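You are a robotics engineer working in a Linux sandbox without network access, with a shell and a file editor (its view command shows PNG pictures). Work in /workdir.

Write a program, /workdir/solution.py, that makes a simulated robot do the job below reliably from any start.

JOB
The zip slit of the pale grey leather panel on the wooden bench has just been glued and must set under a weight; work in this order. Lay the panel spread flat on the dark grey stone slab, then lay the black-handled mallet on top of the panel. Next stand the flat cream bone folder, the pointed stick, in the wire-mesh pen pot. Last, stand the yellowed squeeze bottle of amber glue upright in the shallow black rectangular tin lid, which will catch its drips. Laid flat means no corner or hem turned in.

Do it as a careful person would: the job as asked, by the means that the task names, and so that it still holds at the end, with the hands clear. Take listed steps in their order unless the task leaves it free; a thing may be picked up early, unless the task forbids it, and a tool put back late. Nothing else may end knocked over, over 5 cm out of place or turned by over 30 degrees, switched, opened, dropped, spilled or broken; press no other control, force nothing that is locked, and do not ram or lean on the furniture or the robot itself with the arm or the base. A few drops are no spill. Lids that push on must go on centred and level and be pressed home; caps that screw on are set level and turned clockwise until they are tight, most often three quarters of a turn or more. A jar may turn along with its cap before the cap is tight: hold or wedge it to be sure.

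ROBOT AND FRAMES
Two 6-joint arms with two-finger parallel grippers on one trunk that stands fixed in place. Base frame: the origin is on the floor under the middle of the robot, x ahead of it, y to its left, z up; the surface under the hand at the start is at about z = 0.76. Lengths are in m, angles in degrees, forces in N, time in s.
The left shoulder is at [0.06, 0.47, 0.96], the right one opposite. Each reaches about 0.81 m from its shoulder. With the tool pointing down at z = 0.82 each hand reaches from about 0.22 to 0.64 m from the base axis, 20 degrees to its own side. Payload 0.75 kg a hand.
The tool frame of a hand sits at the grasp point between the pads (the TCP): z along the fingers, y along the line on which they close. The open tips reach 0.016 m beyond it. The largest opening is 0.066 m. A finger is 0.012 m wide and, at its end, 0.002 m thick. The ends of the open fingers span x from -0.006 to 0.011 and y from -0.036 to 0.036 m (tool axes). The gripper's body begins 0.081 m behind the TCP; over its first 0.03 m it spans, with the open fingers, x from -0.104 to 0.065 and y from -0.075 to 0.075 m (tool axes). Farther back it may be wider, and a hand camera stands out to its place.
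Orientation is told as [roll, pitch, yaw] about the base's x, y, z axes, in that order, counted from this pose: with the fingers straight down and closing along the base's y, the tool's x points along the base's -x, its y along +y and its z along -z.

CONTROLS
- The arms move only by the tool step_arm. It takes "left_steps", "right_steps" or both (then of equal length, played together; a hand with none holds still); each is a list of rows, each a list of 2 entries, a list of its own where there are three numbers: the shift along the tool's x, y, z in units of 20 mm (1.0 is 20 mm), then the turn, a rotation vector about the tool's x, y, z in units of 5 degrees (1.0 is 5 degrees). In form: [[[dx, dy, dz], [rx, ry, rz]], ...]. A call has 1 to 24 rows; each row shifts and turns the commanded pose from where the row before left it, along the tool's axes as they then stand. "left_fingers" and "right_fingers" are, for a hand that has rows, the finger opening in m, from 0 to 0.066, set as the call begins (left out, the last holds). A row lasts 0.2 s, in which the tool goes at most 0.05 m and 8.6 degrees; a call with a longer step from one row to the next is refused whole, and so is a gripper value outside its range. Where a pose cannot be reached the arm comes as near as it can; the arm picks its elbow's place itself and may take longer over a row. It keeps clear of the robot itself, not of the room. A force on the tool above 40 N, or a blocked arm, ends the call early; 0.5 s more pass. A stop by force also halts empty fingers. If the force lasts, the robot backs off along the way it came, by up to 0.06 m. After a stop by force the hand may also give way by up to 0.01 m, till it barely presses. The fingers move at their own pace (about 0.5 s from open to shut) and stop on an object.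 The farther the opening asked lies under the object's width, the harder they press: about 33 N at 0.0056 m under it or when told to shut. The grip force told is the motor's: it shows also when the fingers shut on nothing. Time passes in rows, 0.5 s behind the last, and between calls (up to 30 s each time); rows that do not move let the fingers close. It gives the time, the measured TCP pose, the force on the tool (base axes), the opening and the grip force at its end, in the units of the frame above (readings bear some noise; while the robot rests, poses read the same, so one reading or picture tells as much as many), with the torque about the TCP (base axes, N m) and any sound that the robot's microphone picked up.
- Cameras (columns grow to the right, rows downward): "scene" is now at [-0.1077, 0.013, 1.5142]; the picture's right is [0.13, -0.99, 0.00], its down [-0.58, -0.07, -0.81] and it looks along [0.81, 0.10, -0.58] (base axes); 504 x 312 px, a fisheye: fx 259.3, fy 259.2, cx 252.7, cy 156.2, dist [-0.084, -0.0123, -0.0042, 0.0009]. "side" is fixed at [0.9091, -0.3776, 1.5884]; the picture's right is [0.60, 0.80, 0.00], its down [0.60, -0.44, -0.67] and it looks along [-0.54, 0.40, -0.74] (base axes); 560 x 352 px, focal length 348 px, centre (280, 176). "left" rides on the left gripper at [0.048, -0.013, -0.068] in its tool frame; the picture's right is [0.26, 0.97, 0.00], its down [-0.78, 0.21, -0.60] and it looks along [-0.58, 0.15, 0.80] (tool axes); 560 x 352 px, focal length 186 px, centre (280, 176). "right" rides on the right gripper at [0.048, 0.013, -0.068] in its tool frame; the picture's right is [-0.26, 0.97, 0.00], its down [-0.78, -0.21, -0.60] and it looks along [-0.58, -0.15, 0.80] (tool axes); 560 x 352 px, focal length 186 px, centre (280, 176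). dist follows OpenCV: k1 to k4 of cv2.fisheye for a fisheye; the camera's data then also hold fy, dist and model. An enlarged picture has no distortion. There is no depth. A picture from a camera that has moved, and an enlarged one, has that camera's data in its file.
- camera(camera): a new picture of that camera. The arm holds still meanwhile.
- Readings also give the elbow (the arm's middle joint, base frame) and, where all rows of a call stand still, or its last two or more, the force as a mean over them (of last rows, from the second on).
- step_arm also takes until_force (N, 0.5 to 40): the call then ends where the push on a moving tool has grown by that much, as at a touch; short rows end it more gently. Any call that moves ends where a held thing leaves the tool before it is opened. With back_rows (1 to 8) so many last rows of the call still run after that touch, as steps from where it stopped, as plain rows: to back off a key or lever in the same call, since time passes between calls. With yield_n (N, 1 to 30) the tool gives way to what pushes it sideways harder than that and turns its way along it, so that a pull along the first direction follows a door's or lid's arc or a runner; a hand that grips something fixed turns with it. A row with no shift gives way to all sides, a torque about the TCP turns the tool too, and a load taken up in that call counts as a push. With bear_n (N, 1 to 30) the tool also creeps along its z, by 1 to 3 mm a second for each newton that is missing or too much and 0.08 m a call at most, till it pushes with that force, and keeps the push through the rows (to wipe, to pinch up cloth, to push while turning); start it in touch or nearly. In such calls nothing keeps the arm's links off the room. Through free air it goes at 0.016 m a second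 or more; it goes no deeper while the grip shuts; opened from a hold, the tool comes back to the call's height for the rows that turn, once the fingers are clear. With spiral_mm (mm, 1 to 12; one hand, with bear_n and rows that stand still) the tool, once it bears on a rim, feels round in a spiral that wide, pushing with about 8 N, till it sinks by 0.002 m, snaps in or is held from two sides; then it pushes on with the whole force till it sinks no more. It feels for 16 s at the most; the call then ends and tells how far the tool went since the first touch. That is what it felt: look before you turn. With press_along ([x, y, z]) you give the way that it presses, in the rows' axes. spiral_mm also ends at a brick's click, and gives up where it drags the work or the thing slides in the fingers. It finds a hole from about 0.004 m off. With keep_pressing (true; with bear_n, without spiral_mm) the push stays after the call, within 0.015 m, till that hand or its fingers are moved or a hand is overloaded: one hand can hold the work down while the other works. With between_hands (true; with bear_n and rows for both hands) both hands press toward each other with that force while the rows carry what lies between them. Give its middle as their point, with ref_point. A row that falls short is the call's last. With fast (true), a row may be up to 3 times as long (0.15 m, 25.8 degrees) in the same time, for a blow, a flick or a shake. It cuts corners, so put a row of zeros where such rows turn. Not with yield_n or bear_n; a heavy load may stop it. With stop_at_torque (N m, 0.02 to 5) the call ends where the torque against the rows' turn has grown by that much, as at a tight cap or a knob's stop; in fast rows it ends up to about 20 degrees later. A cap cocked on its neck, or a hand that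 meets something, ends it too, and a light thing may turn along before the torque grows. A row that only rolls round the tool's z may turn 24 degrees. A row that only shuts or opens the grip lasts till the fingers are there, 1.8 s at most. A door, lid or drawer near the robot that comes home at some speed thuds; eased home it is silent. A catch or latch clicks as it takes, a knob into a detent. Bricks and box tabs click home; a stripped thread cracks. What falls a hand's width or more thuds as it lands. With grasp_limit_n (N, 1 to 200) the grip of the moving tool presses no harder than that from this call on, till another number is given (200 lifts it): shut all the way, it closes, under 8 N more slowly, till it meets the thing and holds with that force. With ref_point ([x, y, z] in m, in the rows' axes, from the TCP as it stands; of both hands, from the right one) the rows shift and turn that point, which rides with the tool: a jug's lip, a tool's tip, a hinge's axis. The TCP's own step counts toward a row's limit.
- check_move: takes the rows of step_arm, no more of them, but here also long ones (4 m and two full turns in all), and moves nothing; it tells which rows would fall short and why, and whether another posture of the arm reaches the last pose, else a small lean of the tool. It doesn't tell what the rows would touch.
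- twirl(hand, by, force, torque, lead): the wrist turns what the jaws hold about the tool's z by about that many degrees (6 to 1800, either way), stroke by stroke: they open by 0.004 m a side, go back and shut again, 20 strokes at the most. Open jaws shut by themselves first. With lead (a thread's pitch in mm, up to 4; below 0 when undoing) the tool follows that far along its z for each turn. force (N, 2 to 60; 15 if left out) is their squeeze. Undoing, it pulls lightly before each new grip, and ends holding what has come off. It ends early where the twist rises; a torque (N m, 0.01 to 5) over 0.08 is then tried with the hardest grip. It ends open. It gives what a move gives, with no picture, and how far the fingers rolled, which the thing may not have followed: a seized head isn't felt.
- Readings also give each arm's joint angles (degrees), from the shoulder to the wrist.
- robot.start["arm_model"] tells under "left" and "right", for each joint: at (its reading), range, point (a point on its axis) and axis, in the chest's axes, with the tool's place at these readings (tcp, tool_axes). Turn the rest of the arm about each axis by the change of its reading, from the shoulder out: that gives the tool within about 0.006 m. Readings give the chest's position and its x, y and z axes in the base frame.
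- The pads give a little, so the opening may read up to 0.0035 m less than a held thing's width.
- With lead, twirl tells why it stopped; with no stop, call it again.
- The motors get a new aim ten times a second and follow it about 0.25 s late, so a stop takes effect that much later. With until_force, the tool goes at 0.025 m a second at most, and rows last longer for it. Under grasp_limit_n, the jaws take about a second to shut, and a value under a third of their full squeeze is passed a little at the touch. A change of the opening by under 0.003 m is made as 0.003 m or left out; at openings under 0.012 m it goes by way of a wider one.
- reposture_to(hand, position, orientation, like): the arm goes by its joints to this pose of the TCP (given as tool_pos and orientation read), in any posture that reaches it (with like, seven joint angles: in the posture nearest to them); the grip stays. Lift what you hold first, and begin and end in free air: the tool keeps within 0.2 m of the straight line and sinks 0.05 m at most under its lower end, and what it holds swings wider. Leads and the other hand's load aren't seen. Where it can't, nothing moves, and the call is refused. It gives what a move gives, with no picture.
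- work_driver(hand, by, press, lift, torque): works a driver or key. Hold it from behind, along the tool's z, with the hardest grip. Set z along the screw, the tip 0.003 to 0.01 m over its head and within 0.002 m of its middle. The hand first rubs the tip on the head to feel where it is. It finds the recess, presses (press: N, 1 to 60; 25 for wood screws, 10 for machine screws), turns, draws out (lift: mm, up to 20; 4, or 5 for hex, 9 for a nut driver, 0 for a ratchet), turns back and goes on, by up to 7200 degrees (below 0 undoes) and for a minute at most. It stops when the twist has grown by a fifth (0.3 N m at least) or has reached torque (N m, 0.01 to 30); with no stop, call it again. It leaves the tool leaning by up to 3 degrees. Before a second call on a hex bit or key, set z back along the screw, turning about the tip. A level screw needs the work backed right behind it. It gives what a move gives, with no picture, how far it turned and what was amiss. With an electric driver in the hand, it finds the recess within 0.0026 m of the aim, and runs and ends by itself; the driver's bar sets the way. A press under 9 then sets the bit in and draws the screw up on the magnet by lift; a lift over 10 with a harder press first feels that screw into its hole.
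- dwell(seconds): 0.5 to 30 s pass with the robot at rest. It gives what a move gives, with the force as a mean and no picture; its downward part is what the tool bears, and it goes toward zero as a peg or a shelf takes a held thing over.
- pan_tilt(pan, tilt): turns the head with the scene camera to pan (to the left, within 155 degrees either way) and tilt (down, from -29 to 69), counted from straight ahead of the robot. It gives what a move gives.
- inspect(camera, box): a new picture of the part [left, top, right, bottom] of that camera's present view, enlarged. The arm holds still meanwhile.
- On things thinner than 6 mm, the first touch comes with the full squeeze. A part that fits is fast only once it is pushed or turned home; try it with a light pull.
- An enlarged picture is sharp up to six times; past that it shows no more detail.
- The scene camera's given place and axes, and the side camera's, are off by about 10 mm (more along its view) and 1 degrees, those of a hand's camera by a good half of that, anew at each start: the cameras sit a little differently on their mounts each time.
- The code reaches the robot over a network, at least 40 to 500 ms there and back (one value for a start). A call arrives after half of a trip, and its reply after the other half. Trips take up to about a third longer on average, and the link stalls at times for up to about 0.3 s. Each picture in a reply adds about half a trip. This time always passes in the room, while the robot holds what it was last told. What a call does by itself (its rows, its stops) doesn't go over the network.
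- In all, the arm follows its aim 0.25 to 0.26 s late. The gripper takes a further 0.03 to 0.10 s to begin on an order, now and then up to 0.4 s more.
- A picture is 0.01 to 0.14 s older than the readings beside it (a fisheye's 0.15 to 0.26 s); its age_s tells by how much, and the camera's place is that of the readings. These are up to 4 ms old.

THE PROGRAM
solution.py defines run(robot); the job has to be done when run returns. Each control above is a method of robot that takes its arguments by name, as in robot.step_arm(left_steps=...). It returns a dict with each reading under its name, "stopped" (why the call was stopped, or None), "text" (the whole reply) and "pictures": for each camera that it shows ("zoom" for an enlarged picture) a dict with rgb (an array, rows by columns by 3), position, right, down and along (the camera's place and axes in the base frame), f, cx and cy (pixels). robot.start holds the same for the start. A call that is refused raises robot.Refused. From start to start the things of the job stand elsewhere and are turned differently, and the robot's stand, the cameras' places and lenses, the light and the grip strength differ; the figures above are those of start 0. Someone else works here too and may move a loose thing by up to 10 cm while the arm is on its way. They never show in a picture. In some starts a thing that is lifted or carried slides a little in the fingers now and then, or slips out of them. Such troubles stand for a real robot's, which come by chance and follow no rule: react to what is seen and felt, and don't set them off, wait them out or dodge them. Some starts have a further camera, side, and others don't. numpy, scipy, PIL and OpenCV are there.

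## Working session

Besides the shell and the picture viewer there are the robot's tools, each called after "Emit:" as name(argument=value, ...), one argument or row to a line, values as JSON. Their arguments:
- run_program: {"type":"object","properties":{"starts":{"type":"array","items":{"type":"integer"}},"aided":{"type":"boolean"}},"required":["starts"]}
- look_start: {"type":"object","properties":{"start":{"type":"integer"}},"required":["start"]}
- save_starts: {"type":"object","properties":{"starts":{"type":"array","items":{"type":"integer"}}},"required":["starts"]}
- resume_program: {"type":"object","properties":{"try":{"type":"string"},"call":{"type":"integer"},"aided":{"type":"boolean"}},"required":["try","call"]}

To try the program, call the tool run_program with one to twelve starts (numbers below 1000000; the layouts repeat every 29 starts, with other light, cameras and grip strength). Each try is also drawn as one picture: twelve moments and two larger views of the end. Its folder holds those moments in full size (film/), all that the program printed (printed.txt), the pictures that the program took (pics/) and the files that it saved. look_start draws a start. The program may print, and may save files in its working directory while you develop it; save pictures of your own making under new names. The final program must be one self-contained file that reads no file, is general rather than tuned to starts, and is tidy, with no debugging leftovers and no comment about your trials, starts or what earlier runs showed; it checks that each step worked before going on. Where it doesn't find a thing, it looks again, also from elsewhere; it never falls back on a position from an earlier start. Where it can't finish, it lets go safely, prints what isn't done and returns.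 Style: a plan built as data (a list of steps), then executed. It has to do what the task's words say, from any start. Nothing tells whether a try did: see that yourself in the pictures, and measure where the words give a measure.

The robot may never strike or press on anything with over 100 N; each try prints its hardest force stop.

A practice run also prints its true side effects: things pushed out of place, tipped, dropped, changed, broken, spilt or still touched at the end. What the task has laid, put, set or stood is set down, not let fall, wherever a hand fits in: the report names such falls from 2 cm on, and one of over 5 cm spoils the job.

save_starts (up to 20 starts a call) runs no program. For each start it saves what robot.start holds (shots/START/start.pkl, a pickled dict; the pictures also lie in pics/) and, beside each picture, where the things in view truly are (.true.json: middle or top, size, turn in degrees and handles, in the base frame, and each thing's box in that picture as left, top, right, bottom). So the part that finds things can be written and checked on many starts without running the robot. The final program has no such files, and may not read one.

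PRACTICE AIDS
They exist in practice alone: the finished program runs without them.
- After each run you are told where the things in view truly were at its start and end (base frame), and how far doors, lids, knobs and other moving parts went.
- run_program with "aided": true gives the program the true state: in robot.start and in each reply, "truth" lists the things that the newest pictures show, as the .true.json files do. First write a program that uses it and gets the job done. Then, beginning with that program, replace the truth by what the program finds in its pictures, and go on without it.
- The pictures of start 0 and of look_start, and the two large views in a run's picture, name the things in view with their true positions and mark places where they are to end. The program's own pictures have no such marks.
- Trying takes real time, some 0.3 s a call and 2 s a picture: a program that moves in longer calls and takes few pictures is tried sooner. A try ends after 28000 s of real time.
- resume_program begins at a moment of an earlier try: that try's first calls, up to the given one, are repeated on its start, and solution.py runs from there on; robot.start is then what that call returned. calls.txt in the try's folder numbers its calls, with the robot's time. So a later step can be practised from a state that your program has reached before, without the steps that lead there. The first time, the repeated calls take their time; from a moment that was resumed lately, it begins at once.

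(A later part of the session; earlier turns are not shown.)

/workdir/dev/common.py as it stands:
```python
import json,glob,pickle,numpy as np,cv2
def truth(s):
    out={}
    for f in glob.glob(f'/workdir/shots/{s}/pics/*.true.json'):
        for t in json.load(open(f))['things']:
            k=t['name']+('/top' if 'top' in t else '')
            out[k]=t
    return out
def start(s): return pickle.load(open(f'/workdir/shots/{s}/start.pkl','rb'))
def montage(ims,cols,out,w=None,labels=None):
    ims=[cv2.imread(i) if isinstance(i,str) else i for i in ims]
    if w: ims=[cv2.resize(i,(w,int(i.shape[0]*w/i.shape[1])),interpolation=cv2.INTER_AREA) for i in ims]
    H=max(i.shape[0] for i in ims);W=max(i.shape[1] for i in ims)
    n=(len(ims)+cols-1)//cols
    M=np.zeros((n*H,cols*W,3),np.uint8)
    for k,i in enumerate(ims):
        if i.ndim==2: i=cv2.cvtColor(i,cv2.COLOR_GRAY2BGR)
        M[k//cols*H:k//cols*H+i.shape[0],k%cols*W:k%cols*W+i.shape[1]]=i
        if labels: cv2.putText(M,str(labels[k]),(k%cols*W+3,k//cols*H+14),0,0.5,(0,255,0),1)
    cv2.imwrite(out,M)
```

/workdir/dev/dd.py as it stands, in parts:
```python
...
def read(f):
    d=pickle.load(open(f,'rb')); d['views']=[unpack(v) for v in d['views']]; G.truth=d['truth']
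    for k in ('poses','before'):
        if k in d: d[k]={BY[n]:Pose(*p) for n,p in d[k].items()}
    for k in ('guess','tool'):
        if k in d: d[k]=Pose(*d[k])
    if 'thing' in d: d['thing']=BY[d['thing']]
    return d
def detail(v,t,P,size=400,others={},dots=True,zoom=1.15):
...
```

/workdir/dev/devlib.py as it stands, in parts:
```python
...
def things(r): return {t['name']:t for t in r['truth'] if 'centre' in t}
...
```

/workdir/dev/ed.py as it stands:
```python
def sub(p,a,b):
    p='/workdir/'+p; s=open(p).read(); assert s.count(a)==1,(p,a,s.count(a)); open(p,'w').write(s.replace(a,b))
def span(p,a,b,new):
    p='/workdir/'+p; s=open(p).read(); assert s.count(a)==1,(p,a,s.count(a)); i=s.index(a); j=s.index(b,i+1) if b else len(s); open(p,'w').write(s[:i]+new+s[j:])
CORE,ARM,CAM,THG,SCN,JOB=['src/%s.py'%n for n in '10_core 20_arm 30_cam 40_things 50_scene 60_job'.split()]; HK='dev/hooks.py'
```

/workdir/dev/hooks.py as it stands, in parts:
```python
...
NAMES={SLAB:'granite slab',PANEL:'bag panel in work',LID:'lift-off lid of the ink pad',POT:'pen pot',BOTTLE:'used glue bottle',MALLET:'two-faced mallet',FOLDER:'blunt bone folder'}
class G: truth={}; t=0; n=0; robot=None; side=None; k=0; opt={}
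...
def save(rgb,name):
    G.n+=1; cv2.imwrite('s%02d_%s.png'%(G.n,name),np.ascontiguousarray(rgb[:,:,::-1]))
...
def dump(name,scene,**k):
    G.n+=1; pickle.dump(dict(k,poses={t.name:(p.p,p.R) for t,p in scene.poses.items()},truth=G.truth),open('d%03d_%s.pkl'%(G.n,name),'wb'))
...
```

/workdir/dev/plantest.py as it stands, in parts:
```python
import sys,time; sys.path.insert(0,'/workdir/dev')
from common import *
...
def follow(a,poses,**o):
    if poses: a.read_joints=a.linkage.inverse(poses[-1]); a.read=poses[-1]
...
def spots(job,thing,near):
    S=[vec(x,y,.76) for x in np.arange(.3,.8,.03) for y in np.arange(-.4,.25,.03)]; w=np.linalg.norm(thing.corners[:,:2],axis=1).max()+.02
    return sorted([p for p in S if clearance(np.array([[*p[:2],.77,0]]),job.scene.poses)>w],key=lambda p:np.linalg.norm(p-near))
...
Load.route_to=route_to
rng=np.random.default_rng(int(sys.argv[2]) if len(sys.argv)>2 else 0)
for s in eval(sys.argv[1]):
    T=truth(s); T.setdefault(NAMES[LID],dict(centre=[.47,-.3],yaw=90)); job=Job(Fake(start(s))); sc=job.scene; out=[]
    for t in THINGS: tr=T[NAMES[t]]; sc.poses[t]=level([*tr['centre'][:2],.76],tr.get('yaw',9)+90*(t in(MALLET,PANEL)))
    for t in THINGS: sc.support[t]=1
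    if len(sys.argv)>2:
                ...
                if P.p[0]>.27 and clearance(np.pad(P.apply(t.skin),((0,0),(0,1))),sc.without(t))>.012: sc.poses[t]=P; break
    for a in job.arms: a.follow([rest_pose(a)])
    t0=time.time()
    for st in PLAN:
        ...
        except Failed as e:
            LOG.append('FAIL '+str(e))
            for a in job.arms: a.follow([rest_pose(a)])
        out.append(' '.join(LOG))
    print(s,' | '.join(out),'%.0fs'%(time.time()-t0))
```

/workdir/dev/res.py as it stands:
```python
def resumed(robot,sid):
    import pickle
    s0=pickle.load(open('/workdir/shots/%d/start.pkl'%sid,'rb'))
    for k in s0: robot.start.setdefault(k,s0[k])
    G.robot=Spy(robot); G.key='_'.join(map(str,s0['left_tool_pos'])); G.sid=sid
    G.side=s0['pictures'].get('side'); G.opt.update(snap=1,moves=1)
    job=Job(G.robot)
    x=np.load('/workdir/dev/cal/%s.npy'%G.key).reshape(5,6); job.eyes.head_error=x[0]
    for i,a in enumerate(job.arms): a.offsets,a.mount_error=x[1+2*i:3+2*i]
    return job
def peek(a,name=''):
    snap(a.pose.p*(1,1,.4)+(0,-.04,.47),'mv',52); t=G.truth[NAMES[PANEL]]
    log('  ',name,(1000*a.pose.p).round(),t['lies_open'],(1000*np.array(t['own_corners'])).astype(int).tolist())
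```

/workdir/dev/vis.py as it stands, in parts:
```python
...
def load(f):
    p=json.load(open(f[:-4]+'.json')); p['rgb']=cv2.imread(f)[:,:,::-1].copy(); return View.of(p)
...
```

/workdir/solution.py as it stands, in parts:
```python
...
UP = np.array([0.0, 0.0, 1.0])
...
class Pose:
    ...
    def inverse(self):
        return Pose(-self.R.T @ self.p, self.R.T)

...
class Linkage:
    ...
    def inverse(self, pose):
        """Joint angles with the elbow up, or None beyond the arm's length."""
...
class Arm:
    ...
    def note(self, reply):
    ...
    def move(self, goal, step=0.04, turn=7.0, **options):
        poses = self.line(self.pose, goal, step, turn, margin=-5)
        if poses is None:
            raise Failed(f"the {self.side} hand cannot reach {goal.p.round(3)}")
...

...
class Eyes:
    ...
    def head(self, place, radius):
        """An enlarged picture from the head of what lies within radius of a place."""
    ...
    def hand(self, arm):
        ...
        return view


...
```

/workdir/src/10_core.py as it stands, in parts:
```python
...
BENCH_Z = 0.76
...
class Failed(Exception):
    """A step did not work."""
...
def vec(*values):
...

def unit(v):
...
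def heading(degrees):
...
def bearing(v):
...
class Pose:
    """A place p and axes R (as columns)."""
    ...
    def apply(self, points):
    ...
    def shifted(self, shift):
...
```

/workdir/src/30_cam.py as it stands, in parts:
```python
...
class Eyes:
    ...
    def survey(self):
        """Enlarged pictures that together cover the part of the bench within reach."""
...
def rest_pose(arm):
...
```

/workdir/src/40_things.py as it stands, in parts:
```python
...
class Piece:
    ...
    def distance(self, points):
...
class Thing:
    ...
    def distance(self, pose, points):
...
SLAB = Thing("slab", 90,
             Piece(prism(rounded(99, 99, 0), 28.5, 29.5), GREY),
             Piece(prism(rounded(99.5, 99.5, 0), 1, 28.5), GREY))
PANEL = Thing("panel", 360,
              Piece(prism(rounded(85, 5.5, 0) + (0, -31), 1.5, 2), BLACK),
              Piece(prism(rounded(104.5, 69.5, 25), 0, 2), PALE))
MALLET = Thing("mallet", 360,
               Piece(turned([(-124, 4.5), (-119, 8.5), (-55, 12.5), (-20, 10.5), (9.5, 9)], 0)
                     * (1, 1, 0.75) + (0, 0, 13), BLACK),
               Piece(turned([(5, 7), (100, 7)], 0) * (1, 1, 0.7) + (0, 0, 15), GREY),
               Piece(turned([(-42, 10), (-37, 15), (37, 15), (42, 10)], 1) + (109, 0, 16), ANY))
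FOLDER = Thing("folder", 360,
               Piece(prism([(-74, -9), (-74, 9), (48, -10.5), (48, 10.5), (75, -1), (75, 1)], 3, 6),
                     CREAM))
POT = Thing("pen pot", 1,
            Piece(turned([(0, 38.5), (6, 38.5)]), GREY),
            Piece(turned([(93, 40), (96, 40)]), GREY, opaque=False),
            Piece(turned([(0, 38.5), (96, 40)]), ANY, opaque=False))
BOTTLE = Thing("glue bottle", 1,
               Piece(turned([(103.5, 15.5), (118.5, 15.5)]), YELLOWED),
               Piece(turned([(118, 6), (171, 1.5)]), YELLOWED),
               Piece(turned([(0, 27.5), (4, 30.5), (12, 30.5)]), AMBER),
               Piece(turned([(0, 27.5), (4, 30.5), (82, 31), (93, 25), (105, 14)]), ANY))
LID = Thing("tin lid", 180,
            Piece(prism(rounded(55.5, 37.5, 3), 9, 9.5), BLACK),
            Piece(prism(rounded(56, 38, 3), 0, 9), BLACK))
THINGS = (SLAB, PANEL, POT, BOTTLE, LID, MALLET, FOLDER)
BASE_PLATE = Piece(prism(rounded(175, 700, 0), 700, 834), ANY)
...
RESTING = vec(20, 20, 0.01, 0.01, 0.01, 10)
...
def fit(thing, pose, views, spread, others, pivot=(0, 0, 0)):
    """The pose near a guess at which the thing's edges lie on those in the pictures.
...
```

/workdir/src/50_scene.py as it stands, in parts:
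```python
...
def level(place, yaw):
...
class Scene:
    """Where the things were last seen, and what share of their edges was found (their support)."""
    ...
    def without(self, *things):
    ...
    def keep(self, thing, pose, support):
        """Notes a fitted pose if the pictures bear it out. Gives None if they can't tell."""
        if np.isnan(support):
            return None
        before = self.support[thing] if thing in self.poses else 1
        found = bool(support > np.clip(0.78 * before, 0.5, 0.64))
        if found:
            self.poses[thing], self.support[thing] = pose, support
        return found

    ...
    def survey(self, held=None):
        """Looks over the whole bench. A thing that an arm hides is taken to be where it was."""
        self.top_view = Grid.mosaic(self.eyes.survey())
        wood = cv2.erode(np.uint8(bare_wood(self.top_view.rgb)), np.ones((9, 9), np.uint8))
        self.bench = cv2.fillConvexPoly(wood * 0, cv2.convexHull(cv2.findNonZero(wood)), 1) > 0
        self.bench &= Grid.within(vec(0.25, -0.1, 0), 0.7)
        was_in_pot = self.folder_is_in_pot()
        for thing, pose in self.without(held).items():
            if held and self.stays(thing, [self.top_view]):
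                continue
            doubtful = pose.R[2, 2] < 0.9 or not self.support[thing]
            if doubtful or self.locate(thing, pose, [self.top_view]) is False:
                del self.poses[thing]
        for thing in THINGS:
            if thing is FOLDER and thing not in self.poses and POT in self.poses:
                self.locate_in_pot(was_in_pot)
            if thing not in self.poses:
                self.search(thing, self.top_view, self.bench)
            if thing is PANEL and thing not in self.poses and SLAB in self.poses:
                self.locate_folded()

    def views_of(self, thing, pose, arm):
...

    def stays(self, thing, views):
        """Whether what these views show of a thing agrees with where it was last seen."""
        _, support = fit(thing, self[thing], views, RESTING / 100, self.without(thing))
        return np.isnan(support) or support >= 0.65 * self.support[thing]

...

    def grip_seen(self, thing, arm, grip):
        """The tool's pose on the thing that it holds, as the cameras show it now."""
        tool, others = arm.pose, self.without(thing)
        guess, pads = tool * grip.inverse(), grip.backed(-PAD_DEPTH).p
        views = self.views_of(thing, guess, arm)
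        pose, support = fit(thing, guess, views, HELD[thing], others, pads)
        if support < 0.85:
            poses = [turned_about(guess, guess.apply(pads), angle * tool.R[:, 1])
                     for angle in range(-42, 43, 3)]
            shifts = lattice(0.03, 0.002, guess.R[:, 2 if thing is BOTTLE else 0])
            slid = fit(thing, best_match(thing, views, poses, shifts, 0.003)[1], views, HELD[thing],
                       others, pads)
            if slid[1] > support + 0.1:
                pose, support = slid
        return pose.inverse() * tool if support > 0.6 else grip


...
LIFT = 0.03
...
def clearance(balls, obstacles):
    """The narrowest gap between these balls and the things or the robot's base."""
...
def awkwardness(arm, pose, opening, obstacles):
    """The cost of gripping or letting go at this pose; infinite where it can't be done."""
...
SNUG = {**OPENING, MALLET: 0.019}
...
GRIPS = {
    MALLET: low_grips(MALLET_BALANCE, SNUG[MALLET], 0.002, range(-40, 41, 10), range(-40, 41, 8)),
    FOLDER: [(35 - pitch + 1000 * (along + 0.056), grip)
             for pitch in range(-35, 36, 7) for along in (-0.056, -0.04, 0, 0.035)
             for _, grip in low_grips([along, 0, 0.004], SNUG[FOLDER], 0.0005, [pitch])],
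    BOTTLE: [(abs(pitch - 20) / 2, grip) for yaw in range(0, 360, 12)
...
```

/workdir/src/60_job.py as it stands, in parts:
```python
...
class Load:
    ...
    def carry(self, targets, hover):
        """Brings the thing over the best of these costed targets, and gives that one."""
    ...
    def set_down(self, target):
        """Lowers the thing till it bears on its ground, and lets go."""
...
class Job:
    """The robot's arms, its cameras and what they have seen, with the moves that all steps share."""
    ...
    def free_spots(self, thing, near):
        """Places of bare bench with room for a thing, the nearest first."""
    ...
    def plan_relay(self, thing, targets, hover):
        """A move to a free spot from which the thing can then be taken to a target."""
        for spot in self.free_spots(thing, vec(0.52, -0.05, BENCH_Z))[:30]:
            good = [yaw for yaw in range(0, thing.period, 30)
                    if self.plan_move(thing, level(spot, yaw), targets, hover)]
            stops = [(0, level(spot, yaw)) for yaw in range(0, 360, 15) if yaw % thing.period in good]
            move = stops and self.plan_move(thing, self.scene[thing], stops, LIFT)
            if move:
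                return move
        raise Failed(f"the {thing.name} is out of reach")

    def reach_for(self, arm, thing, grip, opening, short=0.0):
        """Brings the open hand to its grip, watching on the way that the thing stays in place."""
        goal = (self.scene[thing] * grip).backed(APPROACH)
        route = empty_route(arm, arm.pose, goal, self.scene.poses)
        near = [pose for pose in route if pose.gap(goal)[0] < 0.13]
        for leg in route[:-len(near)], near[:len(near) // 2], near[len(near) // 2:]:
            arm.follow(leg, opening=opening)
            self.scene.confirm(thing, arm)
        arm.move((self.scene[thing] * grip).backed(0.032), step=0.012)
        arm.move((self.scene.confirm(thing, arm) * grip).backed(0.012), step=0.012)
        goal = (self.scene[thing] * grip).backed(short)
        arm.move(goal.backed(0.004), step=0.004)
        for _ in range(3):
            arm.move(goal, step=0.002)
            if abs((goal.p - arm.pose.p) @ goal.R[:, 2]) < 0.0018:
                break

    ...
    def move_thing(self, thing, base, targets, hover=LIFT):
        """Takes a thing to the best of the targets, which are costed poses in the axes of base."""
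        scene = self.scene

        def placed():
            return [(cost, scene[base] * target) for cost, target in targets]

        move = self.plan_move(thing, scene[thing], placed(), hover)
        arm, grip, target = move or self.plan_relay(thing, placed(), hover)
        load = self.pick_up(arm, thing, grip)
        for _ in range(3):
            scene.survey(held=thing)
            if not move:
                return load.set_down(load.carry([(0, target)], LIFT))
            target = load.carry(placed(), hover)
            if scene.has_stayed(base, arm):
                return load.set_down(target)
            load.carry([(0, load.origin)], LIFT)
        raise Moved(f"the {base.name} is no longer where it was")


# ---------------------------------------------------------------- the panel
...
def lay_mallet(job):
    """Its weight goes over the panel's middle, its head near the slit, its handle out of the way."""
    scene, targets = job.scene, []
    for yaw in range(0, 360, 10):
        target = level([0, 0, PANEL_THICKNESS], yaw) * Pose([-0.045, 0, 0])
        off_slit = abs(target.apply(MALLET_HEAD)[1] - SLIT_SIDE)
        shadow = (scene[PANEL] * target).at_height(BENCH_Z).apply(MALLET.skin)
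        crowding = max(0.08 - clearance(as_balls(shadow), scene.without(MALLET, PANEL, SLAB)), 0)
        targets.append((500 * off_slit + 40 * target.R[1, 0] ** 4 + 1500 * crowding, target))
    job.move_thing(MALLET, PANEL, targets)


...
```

```bash
cd /workdir && cat > /tmp/a.py <<'E'
exec(open('/workdir/dev/dd.py').read())
R='/workdir/runs/033_start'
d=read(R+'28/d007_survey.pkl'); a=detail(d['views'][0],SLAB,d['before'][SLAB],others=d['before'],zoom=1.3)
d=read(R+'23/d019_panel.pkl'); b=[detail(v,PANEL,d['guess'],others=d['poses'],zoom=1.5) for v in d['views']]
d=read(sorted(glob.glob(R+'16/d*.pkl'))[-1]); c=detail(d['views'][0],FOLDER,d['poses'][FOLDER],zoom=3.5)
cv2.imwrite('/workdir/dev/v.png',np.vstack([np.hstack([a,c]),np.hstack(b)]))
E
python /tmp/a.py; sed -n 108,118p src/40_things.py
```

```text
SLAB = Thing("slab", 90,
             Piece(prism(rounded(99, 99, 0), 28.5, 29.5), GREY),
             Piece(prism(rounded(99.5, 99.5, 0), 1, 28.5), GREY))
PANEL = Thing("panel", 360,
              Piece(prism(rounded(85, 5.5, 0) + (0, -31), 1.5, 2), BLACK),
              Piece(prism(rounded(104.5, 69.5, 25), 0, 2), PALE))
MALLET = Thing("mallet", 360,
               Piece(turned([(-124, 4.5), (-119, 8.5), (-55, 12.5), (-20, 10.5), (9.5, 9)], 0)
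                     * (1, 1, 0.75) + (0, 0, 13), BLACK),
               Piece(turned([(5, 7), (100, 7)], 0) * (1, 1, 0.7) + (0, 0, 15), GREY),
```

View /workdir/dev/v.png

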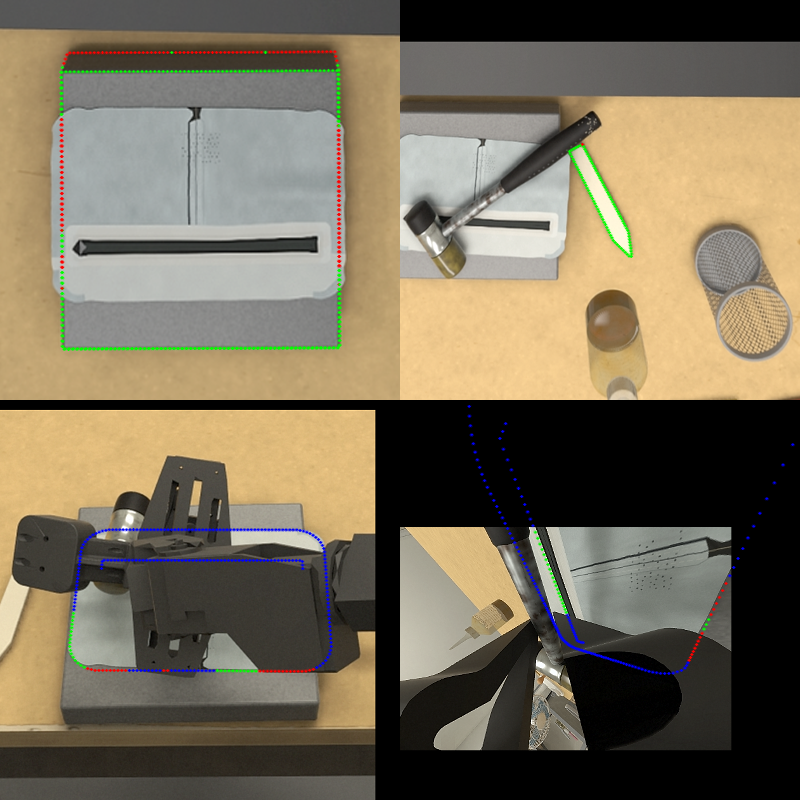

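```bash
cd /workdir && grep -n "folder\|survey" runs/033_start16/log.txt | cut -c1-130 | head; cat > /tmp/a.py <<'E'
exec(open('/workdir/dev/dd.py').read())
R='/workdir/runs/033_start'
for f in ('16/d001','16/d007','16/d016'):
    d=read(R+f+'_survey.pkl'); print({t.name:((1000*p.p).round().tolist(),round(bearing(p.R[:,0]))) for t,p in d['poses'].items() if t in (FOLDER,PANEL,MALLET)})
E
python /tmp/a.py
```

```text
2:10 survey d1 missing [] cpu 10
33:80   fit#19 folder 1  0.01 [280.  85. 760.] 27 err [-58.2   8.5   0.5] 0.2 tilt 0/0
35:80 survey d7 missing [] cpu 3
61:108 survey d13 missing [] cpu 1
76:132 survey d16 missing [] cpu 1
78:132 STEP stand the bone folder in the pen pot
81:132   fit#49 folder 1  0.99 [346.  74. 760.] 27 err [ 7.7 -1.6  0.5] 0.1 tilt 0/0
82:132 survey d17 missing [] cpu 1
85:132   fit#56 folder 1  0.99 [346.  74. 760.] 27 err [ 7.7 -1.6  0.5] 0.1 tilt 0/0
86:132 survey d18 missing [] cpu 1
{'panel': ([276.0, -319.0, 760.0], 99), 'mallet': ([595.0, -188.0, 760.0], -140), 'folder': ([288.0, 95.0, 760.0], 30)}
{'mallet': ([595.0, -188.0, 760.0], -140), 'panel': ([321.0, -76.0, 790.0], 86), 'folder': ([346.0, 74.0, 760.0], 27)}
{'mallet': ([296.0, -37.0, 792.0], -54), 'panel': ([322.0, -75.0, 790.0], 87), 'folder': ([346.0, 74.0, 760.0], 27)}
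```

```bash
cd /workdir && cat > /tmp/a.py <<'E'
exec(open('/workdir/dev/dd.py').read())
R='/workdir/runs/033_start'
d=read(R+'16/d007_survey.pkl')
class J: 
    scene=Scene(None,None)
    def move_thing(s,t,b,T): s.T=T
j=J(); j.scene.poses=d['poses']; lay_mallet(j)
print([(round(bearing((d['poses'][PANEL]*t).R[:,0])),round(c)) for c,t in j.T])
E
python /tmp/a.py
```

```text
[(86, 94), (96, 100), (106, 101), (116, 102), (126, 117), (136, 131), (146, 143), (156, 151), (166, 145), (176, 135), (-174, 117), (-164, 105), (-154, 106), (-144, 122), (-134, 118), (-124, 116), (-114, 135), (-104, 141), (-94, 136), (-84, 131), (-74, 127), (-64, 111), (-54, 100), (-44, 109), (-34, 148), (-24, 180), (-14, 202), (-4, 211), (6, 207), (16, 191), (26, 164), (36, 130), (46, 92), (56, 63), (66, 74), (76, 85)]
```

```bash
cd /workdir && python - <<'E'
exec(open('dev/ed.py').read())
sub(SCN,"""        found = bool(support > np.clip(0.78 * before, 0.5, 0.64))
""","""        uncovered = 0.8 if thing is SLAB else 1
        found = bool(support > uncovered * np.clip(0.78 * before, 0.5, 0.64))
""")
span(SCN,"    def stays(self","    def grip_seen",'''    def stays(self, thing, views, share):
        """Whether a thing still has this share of its support where it was last seen, or is hidden."""
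        _, support = fit(thing, self[thing], views, RESTING / 100, self.without(thing))
        return np.isnan(support) or support >= share * self.support[thing]

    def has_stayed(self, thing, arm):
        return self.stays(thing, self.views_of(thing, self[thing], arm), 0.5)

''')
sub(SCN,"self.stays(thing, [self.top_view])","self.stays(thing, [self.top_view], 0.7)")
span(JOB,"        for _ in range(3):\n            scene.survey(held=thing)","\n\n# ---",'''        scene.survey(held=thing)
        if not move:
            return load.set_down(load.carry([(0, target)], LIFT))
        target = load.carry(placed(), hover)
        if not scene.has_stayed(base, arm):
            load.carry([(0, load.origin)], LIFT)
            scene.survey(held=thing)
            target = load.carry(placed(), hover)
        return load.set_down(target)
''')
span(JOB,"        crowding = max(","    job.move_thing(MALLET",'''        crowding = sum(max(0.08 - thing.distance(pose, shadow).min(), 0)
                       for thing, pose in scene.without(MALLET, PANEL, SLAB).items())
        crowding += 6 * max(0.03 - BASE_PLATE.distance(shadow).min(), 0)
        targets.append((500 * off_slit + 40 * target.R[1, 0] ** 4 + 2000 * crowding, target))
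''')
sub(JOB,"for spot in self.free_spots(thing, vec(0.52, -0.05, BENCH_Z))[:30]:","for spot in self.free_spots(thing, (self.scene[thing].p + targets[0][1].p) / 2)[:60]:")
span('dev/plantest.py',"        for t in THINGS:\n            for _","    for a in job.arms: a.follow([rest_pose(a)])\n    t0",'''        for t in (MALLET,FOLDER,BOTTLE,POT,LID):
            if t in (POT,LID) and rng.random()<.6: continue
            for _ in range(20):
                P=sc[t].shifted(heading(rng.uniform(0,360))*rng.uniform(.04,.1))*level([0,0,0],rng.uniform(-25,25))
                if P.p[0]>.24 and clearance(np.pad(P.apply(t.skin),((0,0),(0,1))),sc.without(t))>.012: sc.poses[t]=P; break
''')
sub('dev/plantest.py',"LOG.append('FAIL '+str(e))","LOG.append('FAIL '+str(e)+str([(sc[t].p[:2].round(3).tolist(),round(bearing(sc[t].R[:,0]))) for t in st.things])); pickle.dump({t.name:(p.p,p.R) for t,p in sc.poses.items()},open('/tmp/f_%d_%s_%s.pkl'%(s,sys.argv[-1],st.things[0].name[-6:]),'wb'))")
sub('dev/plantest.py',"np.arange(-.4,.25,.03)","np.arange(-.4,.45,.03)")
sub('dev/plantest.py',"import sys,time;","import sys,time,pickle;")
sub('dev/plantest.py',"    T=truth(s);","    rng=np.random.default_rng(s+100*int(sys.argv[2]) if len(sys.argv)>2 else 0); T=truth(s);")
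sub('dev/plantest.py',"'%.0fs'%(time.time()-t0))","'%.0fs'%(time.time()-t0),flush=True)")
E
export OMP_NUM_THREADS=1; (timeout 570 python dev/plantest.py 'range(29)' 1 > /tmp/p1.txt 2>&1 & timeout 570 python dev/plantest.py 'range(29)' 2 > /tmp/p2.txt 2>&1 & wait); wc -l /tmp/p[12].txt; grep -h "FAIL\|Error" /tmp/p1.txt /tmp/p2.txt | cut -d'|' -f3- | cut -c1-250; awk '{printf "%s ",$NF}' /tmp/p[12].txt
```

```text
  0 /tmp/p1.txt
  8 /tmp/p2.txt
  8 total
3s 2s 17s 2s 3s 6s 2s 8s 
```

```bash
cd /workdir && cat > /tmp/a.py <<'E'
import sys
src=open('/workdir/dev/plantest.py').read()
src=src.replace("rng=np.random.default_rng(int","""
def relay(job,thing,targets,hover):
    sc=job.scene; ob=sc.without(thing,PANEL); t=time.time()
    H=[(a.side[0]) for a,(c,g) in product(job.arms,GRIPS[thing]) if awkwardness(a,sc[thing]*g,SNUG[thing],ob)<np.inf]
    T=[(a.side[0]) for a,(c,g) in product(job.arms,GRIPS[thing]) if any(awkwardness(a,p*g,SNUG[thing],ob)<np.inf for _,p in (targets if thing is not BOTTLE else targets[:1]))]
    raise Failed('RELAY %s holds l%d r%d puts l%d r%d'%(thing.name,H.count('l'),H.count('r'),T.count('l'),T.count('r')))
Job.plan_relay=relay
rng=np.random.default_rng(int""",1)
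exec(src)
E
export OMP_NUM_THREADS=1; (timeout 570 python /tmp/a.py 'range(29)' 1 > /tmp/p1.txt 2>&1 & timeout 570 python /tmp/a.py 'range(29)' 2 > /tmp/p2.txt 2>&1 & wait); wc -l /tmp/p[12].txt; grep -h "FAIL\|Error" /tmp/p1.txt /tmp/p2.txt | awk -F'|' '{printf "%s", substr($1,1,3); for(i=1;i<=NF;i++) if($i~/FAIL/) printf "%s",$i; print ""}' | sed 's/FAIL RELAY//g'| cut -c1-250
```

```text
  29 /tmp/p1.txt
  29 /tmp/p2.txt
  58 total
0 l  mallet holds l0 r0 puts l198 r186[([0.733, 0.011], 146), ([0.301, 0.117], 94)] 
5 r  glue bottle holds l74 r0 puts l0 r360[([0.645, 0.171], 65), ([0.473, -0.317], 111)] 3s
7 r  glue bottle holds l88 r0 puts l0 r305[([0.597, 0.173], 49), ([0.549, -0.333], 168)] 3s
8 r  mallet holds l0 r0 puts l198 r198[([0.792, -0.301], 113), ([0.349, -0.057], 125)] 
10   glue bottle holds l34 r0 puts l0 r376[([0.733, 0.119], 149), ([0.402, -0.299], 84)] 2s
12   mallet holds l0 r0 puts l194 r198[([0.753, -0.066], -165), ([0.359, -0.082], 90)] 
13   glue bottle holds l76 r0 puts l0 r309[([0.612, 0.108], -101), ([0.555, -0.366], 136)] 3s
17   glue bottle holds l192 r0 puts l0 r309[([0.567, 0.312], -66), ([0.542, -0.32], 109)] 3s
19   folder holds l8 r0 puts l30 r0[([0.478, 0.252], 152), ([0.502, 0.155], 98)] 
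22   glue bottle holds l181 r0 puts l0 r353[([0.559, 0.208], 177), ([0.47, -0.3], 90)] 3s
23   glue bottle holds l24 r0 puts l0 r360[([0.701, 0.049], -30), ([0.456, -0.294], -84)] 2s
24   glue bottle holds l163 r0 puts l0 r344[([0.593, 0.185], 58), ([0.467, -0.249], -95)] 2s
26   mallet holds l0 r0 puts l198 r194[([0.73, -0.014], -156), ([0.342, 0.081], 94)]   glue bottle holds l0 r0 puts l5 r295[([0.75, 0.083], 25), ([0.492, -0.191], -100)] 2s
27   mallet holds l0 r0 puts l198 r198[([0.773, -0.085], -157), ([0.362, 0.057], 88)]   glue bottle holds l11 r0 puts l0 r253[([0.743, 0.118], -173), ([0.525, -0.181], 163)] 2s
28   glue bottle holds l0 r0 puts l0 r363[([0.702, -0.006], -166), ([0.433, -0.287], -83)] 2s
5 r  glue bottle holds l74 r0 puts l0 r360[([0.583, 0.129], 68), ([0.473, -0.317], 111)] 2s
7 r  glue bottle holds l12 r0 puts l0 r305[([0.752, 0.122], 70), ([0.549, -0.333], 168)] 2s
8 r  mallet holds l0 r0 puts l198 r198[([0.822, -0.263], 117), ([0.349, -0.057], 125)] 
11   folder holds l30 r5 puts l30 r0[([0.279, 0.118], 33), ([0.478, 0.239], 133)] 
13   glue bottle holds l8 r0 puts l0 r309[([0.756, 0.137], -63), ([0.555, -0.366], 136)] 2s
14   mallet holds l0 r0 puts l198 r198[([0.732, -0.124], 81), ([0.401, 0.009], 92)]   folder holds l0 r0 puts l30 r0[([0.371, 0.136], 5), ([0.489, 0.205], -170)] 
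15   folder holds l21 r0 puts l30 r15[([0.308, 0.187], 124), ([0.416, 0.177], -175)] 
17   glue bottle holds l216 r0 puts l0 r359[([0.495, 0.213], -95), ([0.476, -0.326], 103)] 4s
18   glue bottle holds l81 r0 puts l0 r330[([0.593, 0.115], 77), ([0.513, -0.294], -109)] 3s
23   glue bottle holds l120 r0 puts l0 r362[([0.588, 0.123], -54), ([0.456, -0.294], -84)] 2s
27   glue bottle holds l23 r0 puts l0 r339[([0.749, 0.173], -180), ([0.483, -0.269], 167)] 3s
```

```bash
cd /workdir && for s in 18 28; do grep -B7 -A3 "left the tool" runs/033_start$s/log.txt | grep -v "slab\|tin lid\|pen pot\|survey\|panel" | cut -c1-150; echo ==; done; grep -c "left the tool" runs/021*/log.txt | tr '\n' ' '
```

```text
207   fit#55 folder 2  1.00 [335. 293. 760.] 174 err [-1.1  2.1  0.5] 0.3 tilt 0/0
210    mv 2 l [399.6 286.2 789.5] F[ 4. -1.  5.] w34.0 off [-0.4 -0.4  1.1] 0.2 e94
211    mv 3 l [396.9 286.5 780. ] F[4. 0. 6.] w34.0 off [-0.2 -0.3 -0.9] 0.2 e95
212    mv 2 l [396.5 286.1 778.9] F[ 2.  1. 11.] w33.8 off [ 0.8 -0.9  1.7] 0.2 e95
213    mv 2 l [396.6 286.1 778.8] F[ 8. -1. 14.] w33.7 off [ 0.9 -0.9  1.7] 0.4 e95
214    mv 2 l [396.6 286.2 778.7] F[ 7. -2. 16.] w33.8 off [ 0.9 -0.8  1.5] 0.4 e95
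216   fingers l [396.6 286.2 778.7] F[ 7. -2. 16.] w33.8 -> l [396.2 285.1 778.6] F[ 8. -4. 15.] w17.7
219    ! stopped in row 4 (left hand): the held thing left the tool; the commanded pose is now the measured one
219    mv 4 l [393.2 289.4 799.2] F[-3.  1.  1.] w0.0 off [-2.4  2.3 -7.9] 1.1 e95
227    mv 32 l [ 247.9  499.7 1049.8] F[ 8.  1. -2.] w0.0 off [-2.1 -0.3 -0.2] 0.7 e121
--
249    mv 4 l [388.6 292.  802.2] F[ -1.   0. -11.] w17.9 off [-0.6  0.4 -4.4] 0.6 e108
250    mv 1 l [388.8 292.5 807.2] F[13. -8. -9.] w17.9 off [-0.4  1.   0.6] 0.3 e108
250   fit#67 folder 2 held 1.00 [331. 298. 790.] 175 err [-0.1  2.7 -0.5] 0.0 tilt 0/0
250   HELD folder before: err [0.4 2.3 0.3] 0.2 tilt 0/0 after: err [-0.1  2.7 -0.5] 0.0 tilt 0/0 w17.9
258    ! stopped in row 5 (left hand): the held thing left the tool; the commanded pose is now the measured one
258    mv 25 l [393.9 298.7 888.8] F[-1.  0. -1.] w0.0 off [-192.7   72.4 -129.4] 75.4 e104
261    mv 10 l [ 248.9  499.6 1050.6] F[9. 1. 1.] w0.0 off [-1.1 -0.4  0.6] 0.7 e121
==
381    mv 2 r [ 582.2 -182.   813.6] F[  7.   3. -11.] w13.2 off [0.3 0.1 0.1] 0.2 e68
381   fit#51 mallet 2 held 0.97 [ 638. -160.  790.] -160 err [ 2.6 -9.1  0.4] -0.5 tilt 1/1
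381   HELD mallet before: err [ 6.4 -9.3  0.3] -0.9 tilt 0/1 after: err [ 2.6 -9.1  0.4] -0.5 tilt 1/1 w13.2
389    ! stopped in row 12 (right hand): the held thing left the tool; the commanded pose is now the measured one
389    mv 20 r [ 479.  -174.8  845.2] F[-4. -2. -0.] w0.0 off [ 151.7 -135.3   -0.7] 33.4 e95
393    mv 15 r [ 247.9 -502.  1050.2] F[ 4. -2. -4.] w0.0 off [-2.1 -2.   0.2] 1.0 e120
--
406   fit#68 mallet 2  0.96 [ 567. -158.  760.] -149 err [ 3.4 -7.7  0. ] -0.2 tilt 0/2
408    mv 2 r [ 515.8 -189.   815.8] F[2. 1. 4.] w30.0 off [-0.  -0.5 -0.2] 0.2 e65
408   fit#69 mallet 2  0.97 [ 568. -158.  760.] -149 err [ 3.5 -7.8 -0. ] -0.3 tilt 0/2
410    mv 2 r [ 517.2 -188.3  797.5] F[5. 3. 6.] w30.0 off [1.3 0.2 1.5] 0.1 e65
412    mv 3 r [ 515.8 -189.   787.6] F[4. 3. 5.] w30.0 off [-0.2 -0.5 -0.4] 0.1 e66
413    mv 2 r [ 516.8 -187.9  785.3] F[-18. -12.   4.] w30.0 off [0.9 0.6 1.3] 0.5 e65
415   fingers r [ 516.8 -187.9  785.3] F[-18. -12.   4.] w30.0 -> r [ 517.2 -187.8  785.3] F[-14. -10.   5.] w13.2
417    ! stopped in row 4 (right hand): the held thing left the tool; the commanded pose is now the measured one
417    mv 4 r [ 516.6 -189.5  813.8] F[13.  8.  0.] w0.0 off [ 0.7 -1.  -0.2] 0.5 e65
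425    mv 16 r [ 246.9 -500.8 1051.6] F[11. -1.  5.] w0.0 off [-3.1 -0.8  1.6] 1.0 e120
--
501    mv 1 l [299.1 274.2 806.3] F[ -2.  -0. -10.] w17.4 off [-0.2 -0.4 -0.3] 0.3 e138
501   fit#101 folder 2 held 0.98 [289. 212. 790.] -99 err [11.1 -2.1  0.1] -0.3 tilt 0/0
501   HELD folder before: err [10.5 -3.7  0.2] -0.3 tilt 0/0 after: err [11.1 -2.1  0.1] -0.3 tilt 0/0 w17.4
508    ! stopped in row 6 (left hand): the held thing left the tool; the commanded pose is now the measured one
508    mv 30 l [297.8 275.  888. ] F[-2. -1.  0.] w0.0 off [-193.6   76.6 -134.9] 117.2 e135
512    mv 16 l [ 249.1  498.7 1049. ] F[ 2. -1. -8.] w0.0 off [-0.9 -1.3 -1. ] 0.8 e121
==
runs/021_start0/log.txt:0 runs/021_start1/log.txt:0 runs/021_start10/log.txt:0 runs/021_start11/log.txt:0 runs/021_start12/log.txt:0 runs/021_start15/log.txt:0 runs/021_start2/log.txt:0 runs/021_start3/log.txt:0 runs/021_start5/log.txt:0 runs/021_start6/log.txt:3 runs/021_start7/log.txt:0 runs/021_start9/log.txt:0 
```

View /workdir/runs/033_start18/film.png

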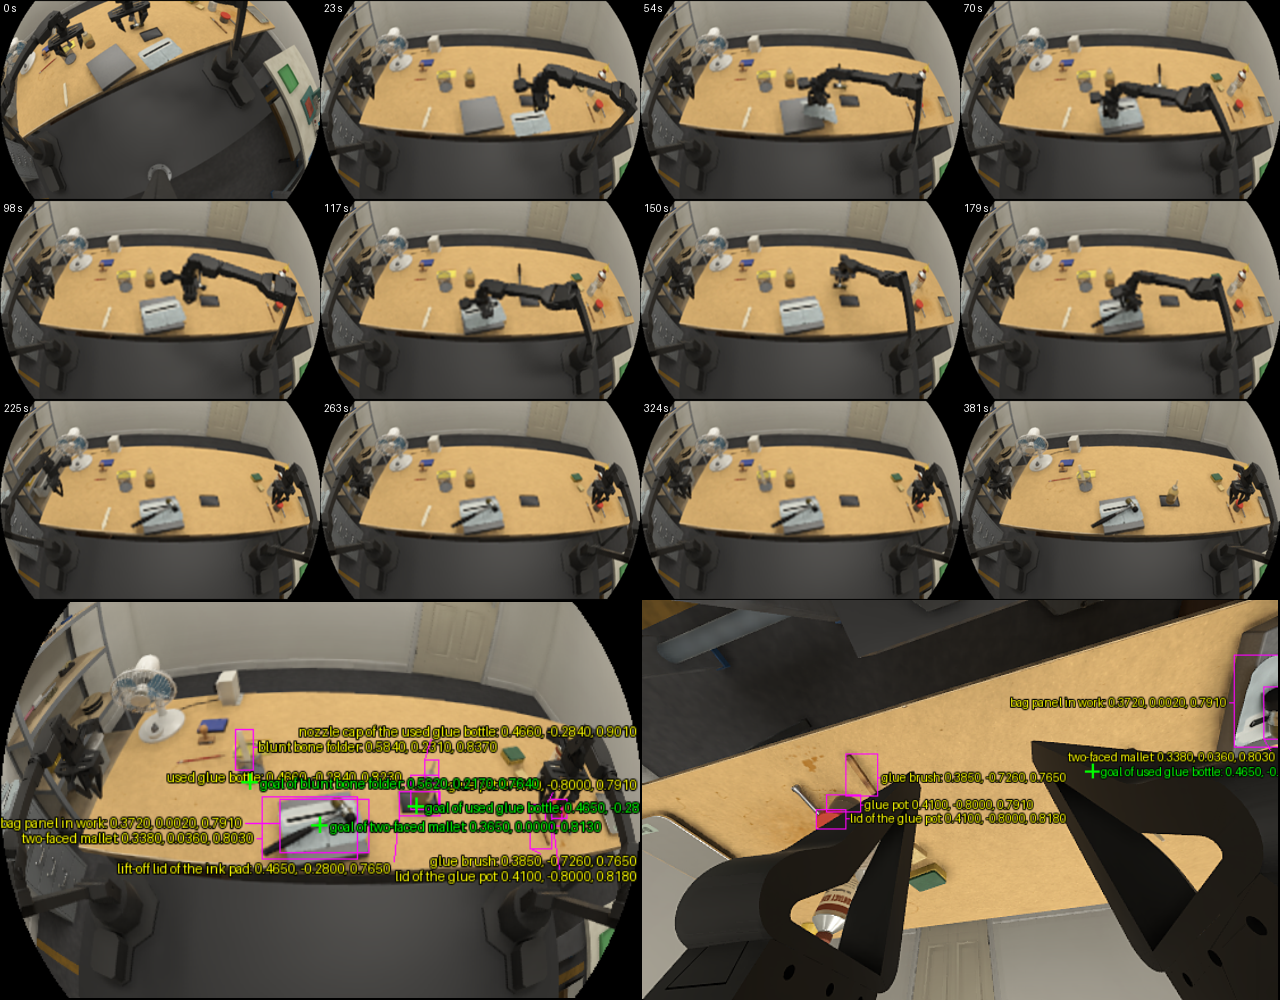

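```bash
cd /workdir && awk '$2>244 && $2<259' runs/033_start18/calls.txt | tr '\n' ';'; cat > dev/t3.py <<'E'
def run(robot):
    job=resumed(robot,18); a=job.arms[0]; G.opt['snap']=0
    def show(n):
        G.robot.camera(camera='left'); t=G.truth[NAMES[FOLDER]]
        print(n,'t%.0f'%G.t,'z %.0f'%(1000*a.pose.p[2]),'w%.1f'%(1000*a.opening),a.squeeze,(1000*a.pose.inverse().apply(t['centre'])).round(1),t['tilt'])
        return a.holding
    show('start'); v=job.eyes.head(a.pose.p,0.03); save(v.rgb,'h'); save(job.eyes.hand(a).rgb,'w')
    for i in range(2): a.note(G.robot.dwell(seconds=8)); show('dwell')
    for dz in (-.015,.015,-.015,.015,.02,.02,.02,.02,.02,-.09,.09,-.09,.09):
        try: a.move(a.pose.shifted(dz*UP),step=.02)
        except Failed as e: print(e)
        if not show(dz): break
E
cat src/*.py dev/hooks.py dev/res.py dev/t3.py > solution.py
```

```text
193 244.4 s step_arm;194 245.8 s step_arm;195 247.8 s step_arm;196 249.4 s step_arm;197 250.4 s step_arm;198 250.7 s inspect;199 251.2 s camera;200 251.7 s inspect;201 252.1 s inspect;202 252.6 s inspect;203 253.0 s inspect;204 253.4 s inspect;205 253.9 s inspect;206 254.3 s inspect;207 254.8 s inspect;208 258.1 s step_arm;
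```

Emit:
resume_program(
  try="033_start18",
  call=197,
  aided=true,
)

```text
start 18: the program ran to its end; ended at 281 s after 20 calls; force stops 0; side effects: none; picture: runs/034_start18/film.png
truly, at the start (base frame, m): bag panel in work middle [0.33, -0.267, 0.761], its own corners [[0.241, -0.184, 0.761], [0.272, -0.373, 0.762], [0.403, -0.352, 0.761], [0.372, -0.163, 0.761]], 100% lying open; granite slab top [0.361, 0.001, 0.789], turned 13.0 degrees; two-faced mallet middle [0.675, -0.25, 0.772], turned 82.0 degrees; blunt bone folder middle [0.336, 0.291, 0.763], turned 174.0 degrees; pen pot top [0.559, 0.216, 0.764], turned 54.0 degrees; used glue bottle middle [0.581, 0.069, 0.819], turned 66.0 degrees; ink pad lid top [0.465, -0.28, 0.764], turned -90.0 degrees; granite slab middle [0.361, 0.001, 0.775], turned 13.0 degrees; nozzle cap of the used glue bottle middle [0.581, 0.069, 0.898], turned 66.0 degrees; lift-off lid of the ink pad middle [0.465, -0.28, 0.765], turned -90.0 degrees; pen pot middle [0.559, 0.216, 0.809], turned 54.0 degrees; pad of work tickets middle [0.68, 0.235, 0.763], turned -84.0 degrees
truly, at the end (base frame, m): bag panel in work middle [0.372, 0.002, 0.791], its own corners [[0.28, 0.079, 0.791], [0.323, -0.108, 0.792], [0.451, -0.077, 0.791], [0.404, 0.109, 0.791]], 100% lying open; granite slab top [0.361, 0.001, 0.789], turned 13.0 degrees; two-faced mallet middle [0.338, 0.036, 0.803], turned -147.0 degrees; blunt bone folder middle [0.337, 0.296, 0.763], turned 175.0 degrees; pen pot top [0.559, 0.216, 0.764], turned 54.0 degrees; used glue bottle middle [0.581, 0.069, 0.819], turned 66.0 degrees; ink pad lid top [0.465, -0.28, 0.764], turned -90.0 degrees; pen pot middle [0.559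, 0.216, 0.809], turned 54.0 degrees; pencil middle [0.63, 0.41, 0.764], turned -80.0 degrees; granite slab middle [0.361, 0.001, 0.775], turned 13.0 degrees; nozzle cap of the used glue bottle middle [0.581, 0.069, 0.898], turned 66.0 degrees; pad of work tickets middle [0.68, 0.235, 0.763], turned -84.0 degrees; rubber stamp middle [0.72, 0.41, 0.799], turned -85.0 degrees; glue brush middle [0.385, -0.726, 0.765], turned -87.0 degrees; lid of the glue pot middle [0.41, -0.8, 0.818], turned -90.0 degrees; lift-off lid of the ink pad middle [0.465, -0.28, 0.765], turned -90.0 degrees
start t253 z 807 w17.9 20.6 [55.6 -2.1 20.2] 0
dwell t264 z 809 w17.9 21.0 [54.6 -2.3 20.7] 0
dwell t273 z 810 w17.9 21.1 [54.9 -2.1 20.5] 0
-0.015 t274 z 801 w17.9 20.9 [55.1 -2.8 21.5] 1
0.015 t276 z 811 w17.9 21.0 [55.3 -2.3 19.9] 0
-0.015 t277 z 801 w17.9 20.8 [55.6 -2.1 20.3] 1
0.015 t278 z 812 w17.9 20.7 [54.9 -2.4 19.6] 0
0.02 t280 z 831 w18.5 1.0 [42.6 -0.8 73. ] 1
```

```bash
cd /workdir && cat > dev/fstat.py <<'E'
exec(open('/workdir/dev/dd.py').read())
for r in sorted(sum([glob.glob('/workdir/runs/'+a) for a in sys.argv[1:]],[])):
    out=[]; g=None
    for f in sorted(glob.glob(r+'/d*.pkl')):
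        d=pickle.load(open(f,'rb')); t=d['truth'][NAMES[FOLDER]]
        if t['tilt']>40 and d.get('thing')=='folder': g=Pose(*d['guess']).inverse()*Pose(*d['tool']); e=1000*(np.array(t['centre'])-Pose(*d['guess']).apply([0,0,.0035])); pe=1000*(np.array(d['truth'][NAMES[POT]]['centre'])-d['poses']['pen pot'][0]); h=-unit(Pose(*d['guess']).R[:,0]*(1,1,0))
        if t['tilt']>40 and 'before' in d: out.append(90-t['tilt'])
    if g: print(r[14:],'pitch %.0f'%np.degrees(np.arcsin(g.R[0,2])),'err out %.1f z %.1f'%((e-pe)@h,e[2]),out)
E
python dev/fstat.py '021*' '031*' '033*'; awk '/STEP stand the bone/,/STEP stand the glue/' runs/033_start24/log.txt | grep "mv\|fingers" | tail -8;  awk '/STEP stand the bone/,/STEP stand the glue/' runs/033_start20/log.txt | grep "mv\|fingers" | tail -8
```

```text
021_start1 pitch 13 err out 5.0 z -0.8 [15, 15, 15]
021_start10 pitch -0 err out -1.8 z 0.4 [35, 35, 35, 35, 35]
021_start11 pitch -1 err out -0.8 z -4.2 [35, 35, 35]
021_start12 pitch 28 err out 0.4 z 1.4 [18, 18, 18, 18, 18]
021_start15 pitch -1 err out 1.4 z -1.8 [17, 17, 17]
021_start2 pitch 7 err out -0.5 z -0.2 [35, 35, 35, 35, 35]
021_start3 pitch 7 err out 4.6 z -0.7 [16, 16, 16]
021_start5 pitch 27 err out 3.0 z -0.4 [16, 16, 16, 16, 16]
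021_start6 pitch 13 err out 2.6 z -2.4 [15, 15, 15]
021_start7 pitch 36 err out -0.1 z -1.0 [35, 35, 35, 35, 35]
021_start9 pitch 33 err out 5.6 z -0.5 [17, 17, 17]
031_start0 pitch 19 err out 6.2 z 1.2 [15, 15, 15]
031_start27 pitch 34 err out 2.4 z 0.2 [18, 18, 18, 18, 18]
031_start8 pitch 14 err out 2.8 z 1.7 [16, 16, 16]
033_start18 pitch 21 err out 6.6 z -0.9 [13, 13, 13]
033_start19 pitch 21 err out 4.4 z -4.6 [14, 14, 14]
033_start20 pitch 36 err out 0.2 z -0.9 [17, 17, 17]
033_start22 pitch 29 err out -0.0 z -3.0 [34, 34, 34, 34, 34]
033_start23 pitch 14 err out 3.9 z -1.5 [11, 11, 11, 11, 11]
033_start24 pitch 33 err out 0.6 z -2.3 [35, 35, 35]
033_start26 pitch 22 err out -0.0 z -4.0 [35, 35, 35, 35, 35]
033_start28 pitch 34 err out 2.1 z -1.5 [35, 35, 35]
033_start6 pitch 15 err out 0.4 z -0.4 [16, 16, 16]
182    mv 1 l [294.6 287.1 807.8] F[  9.  -3. -10.] w17.3 off [ 0.3 -0.2  1.2] 0.1 e136
194    mv 33 l [ 498.2  279.1 1021.5] F[-8.  1. -3.] w17.3 off [-1.7  0.5 -1.3] 0.5 e103
199    mv 13 l [501.9 280.4 924.7] F[2. 1. 6.] w17.3 off [1.4 2.5 3. ] 0.2 e111
201    mv 4 l [499.8 275.9 910.4] F[ 2. -1.  6.] w17.3 off [-0.7 -2.  -1.3] 0.7 e112
202    mv 4 l [500.3 278.5 902.9] F[-4.  0.  3.] w17.3 off [-0.2  0.5 -0.9] 0.2 e112
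204   fingers l [500.3 278.5 902.9] F[-4.  0.  3.] w17.3 -> l [500.5 279.  902.5] F[0. 0. 4.] w34.3
206    mv 4 l [480.3 301.7 943.3] F[12. -4. -5.] w34.3 off [ 0.2 -0.9 -0.9] 0.4 e115
209    mv 11 l [ 246.9  500.3 1051.1] F[ 4. -1. -7.] w34.3 off [-3.1  0.3  1.1] 1.4 e121
144    mv 1 l [382.7 265.4 807.1] F[-5. -0. -7.] w17.6 off [0.  1.6 0.5] 0.4 e123
154    mv 31 l [ 497.1  106.6 1020.7] F[-13.  13.  -6.] w17.6 off [-0.4  0.7 -2.7] 1.6 e77
157    mv 13 l [500.6 104.8 920.2] F[ 3. -4.  6.] w17.6 off [ 3.2 -0.8  0.2] 0.4 e89
159    mv 3 l [497.6 107.3 909.8] F[ 4. -4.  7.] w17.6 off [ 0.2  1.6 -0.1] 0.2 e90
160    mv 5 l [497.5 105.7 902.1] F[ 4. -5.  7.] w17.6 off [0.1 0.1 0.1] 0.3 e91
162   fingers l [497.5 105.7 902.1] F[ 4. -5.  7.] w17.6 -> l [497.1 106.5 899.8] F[ 4. -4.  4.] w34.4
163    mv 4 l [467.2 114.9 942.7] F[ 12. -13.  -2.] w34.4 off [-0.9 -1.4 -0.3] 0.1 e96
167    mv 14 l [ 249.7  507.  1050.4] F[  1.  -0. -10.] w34.4 off [-0.3  7.   0.4] 1.5 e121
```

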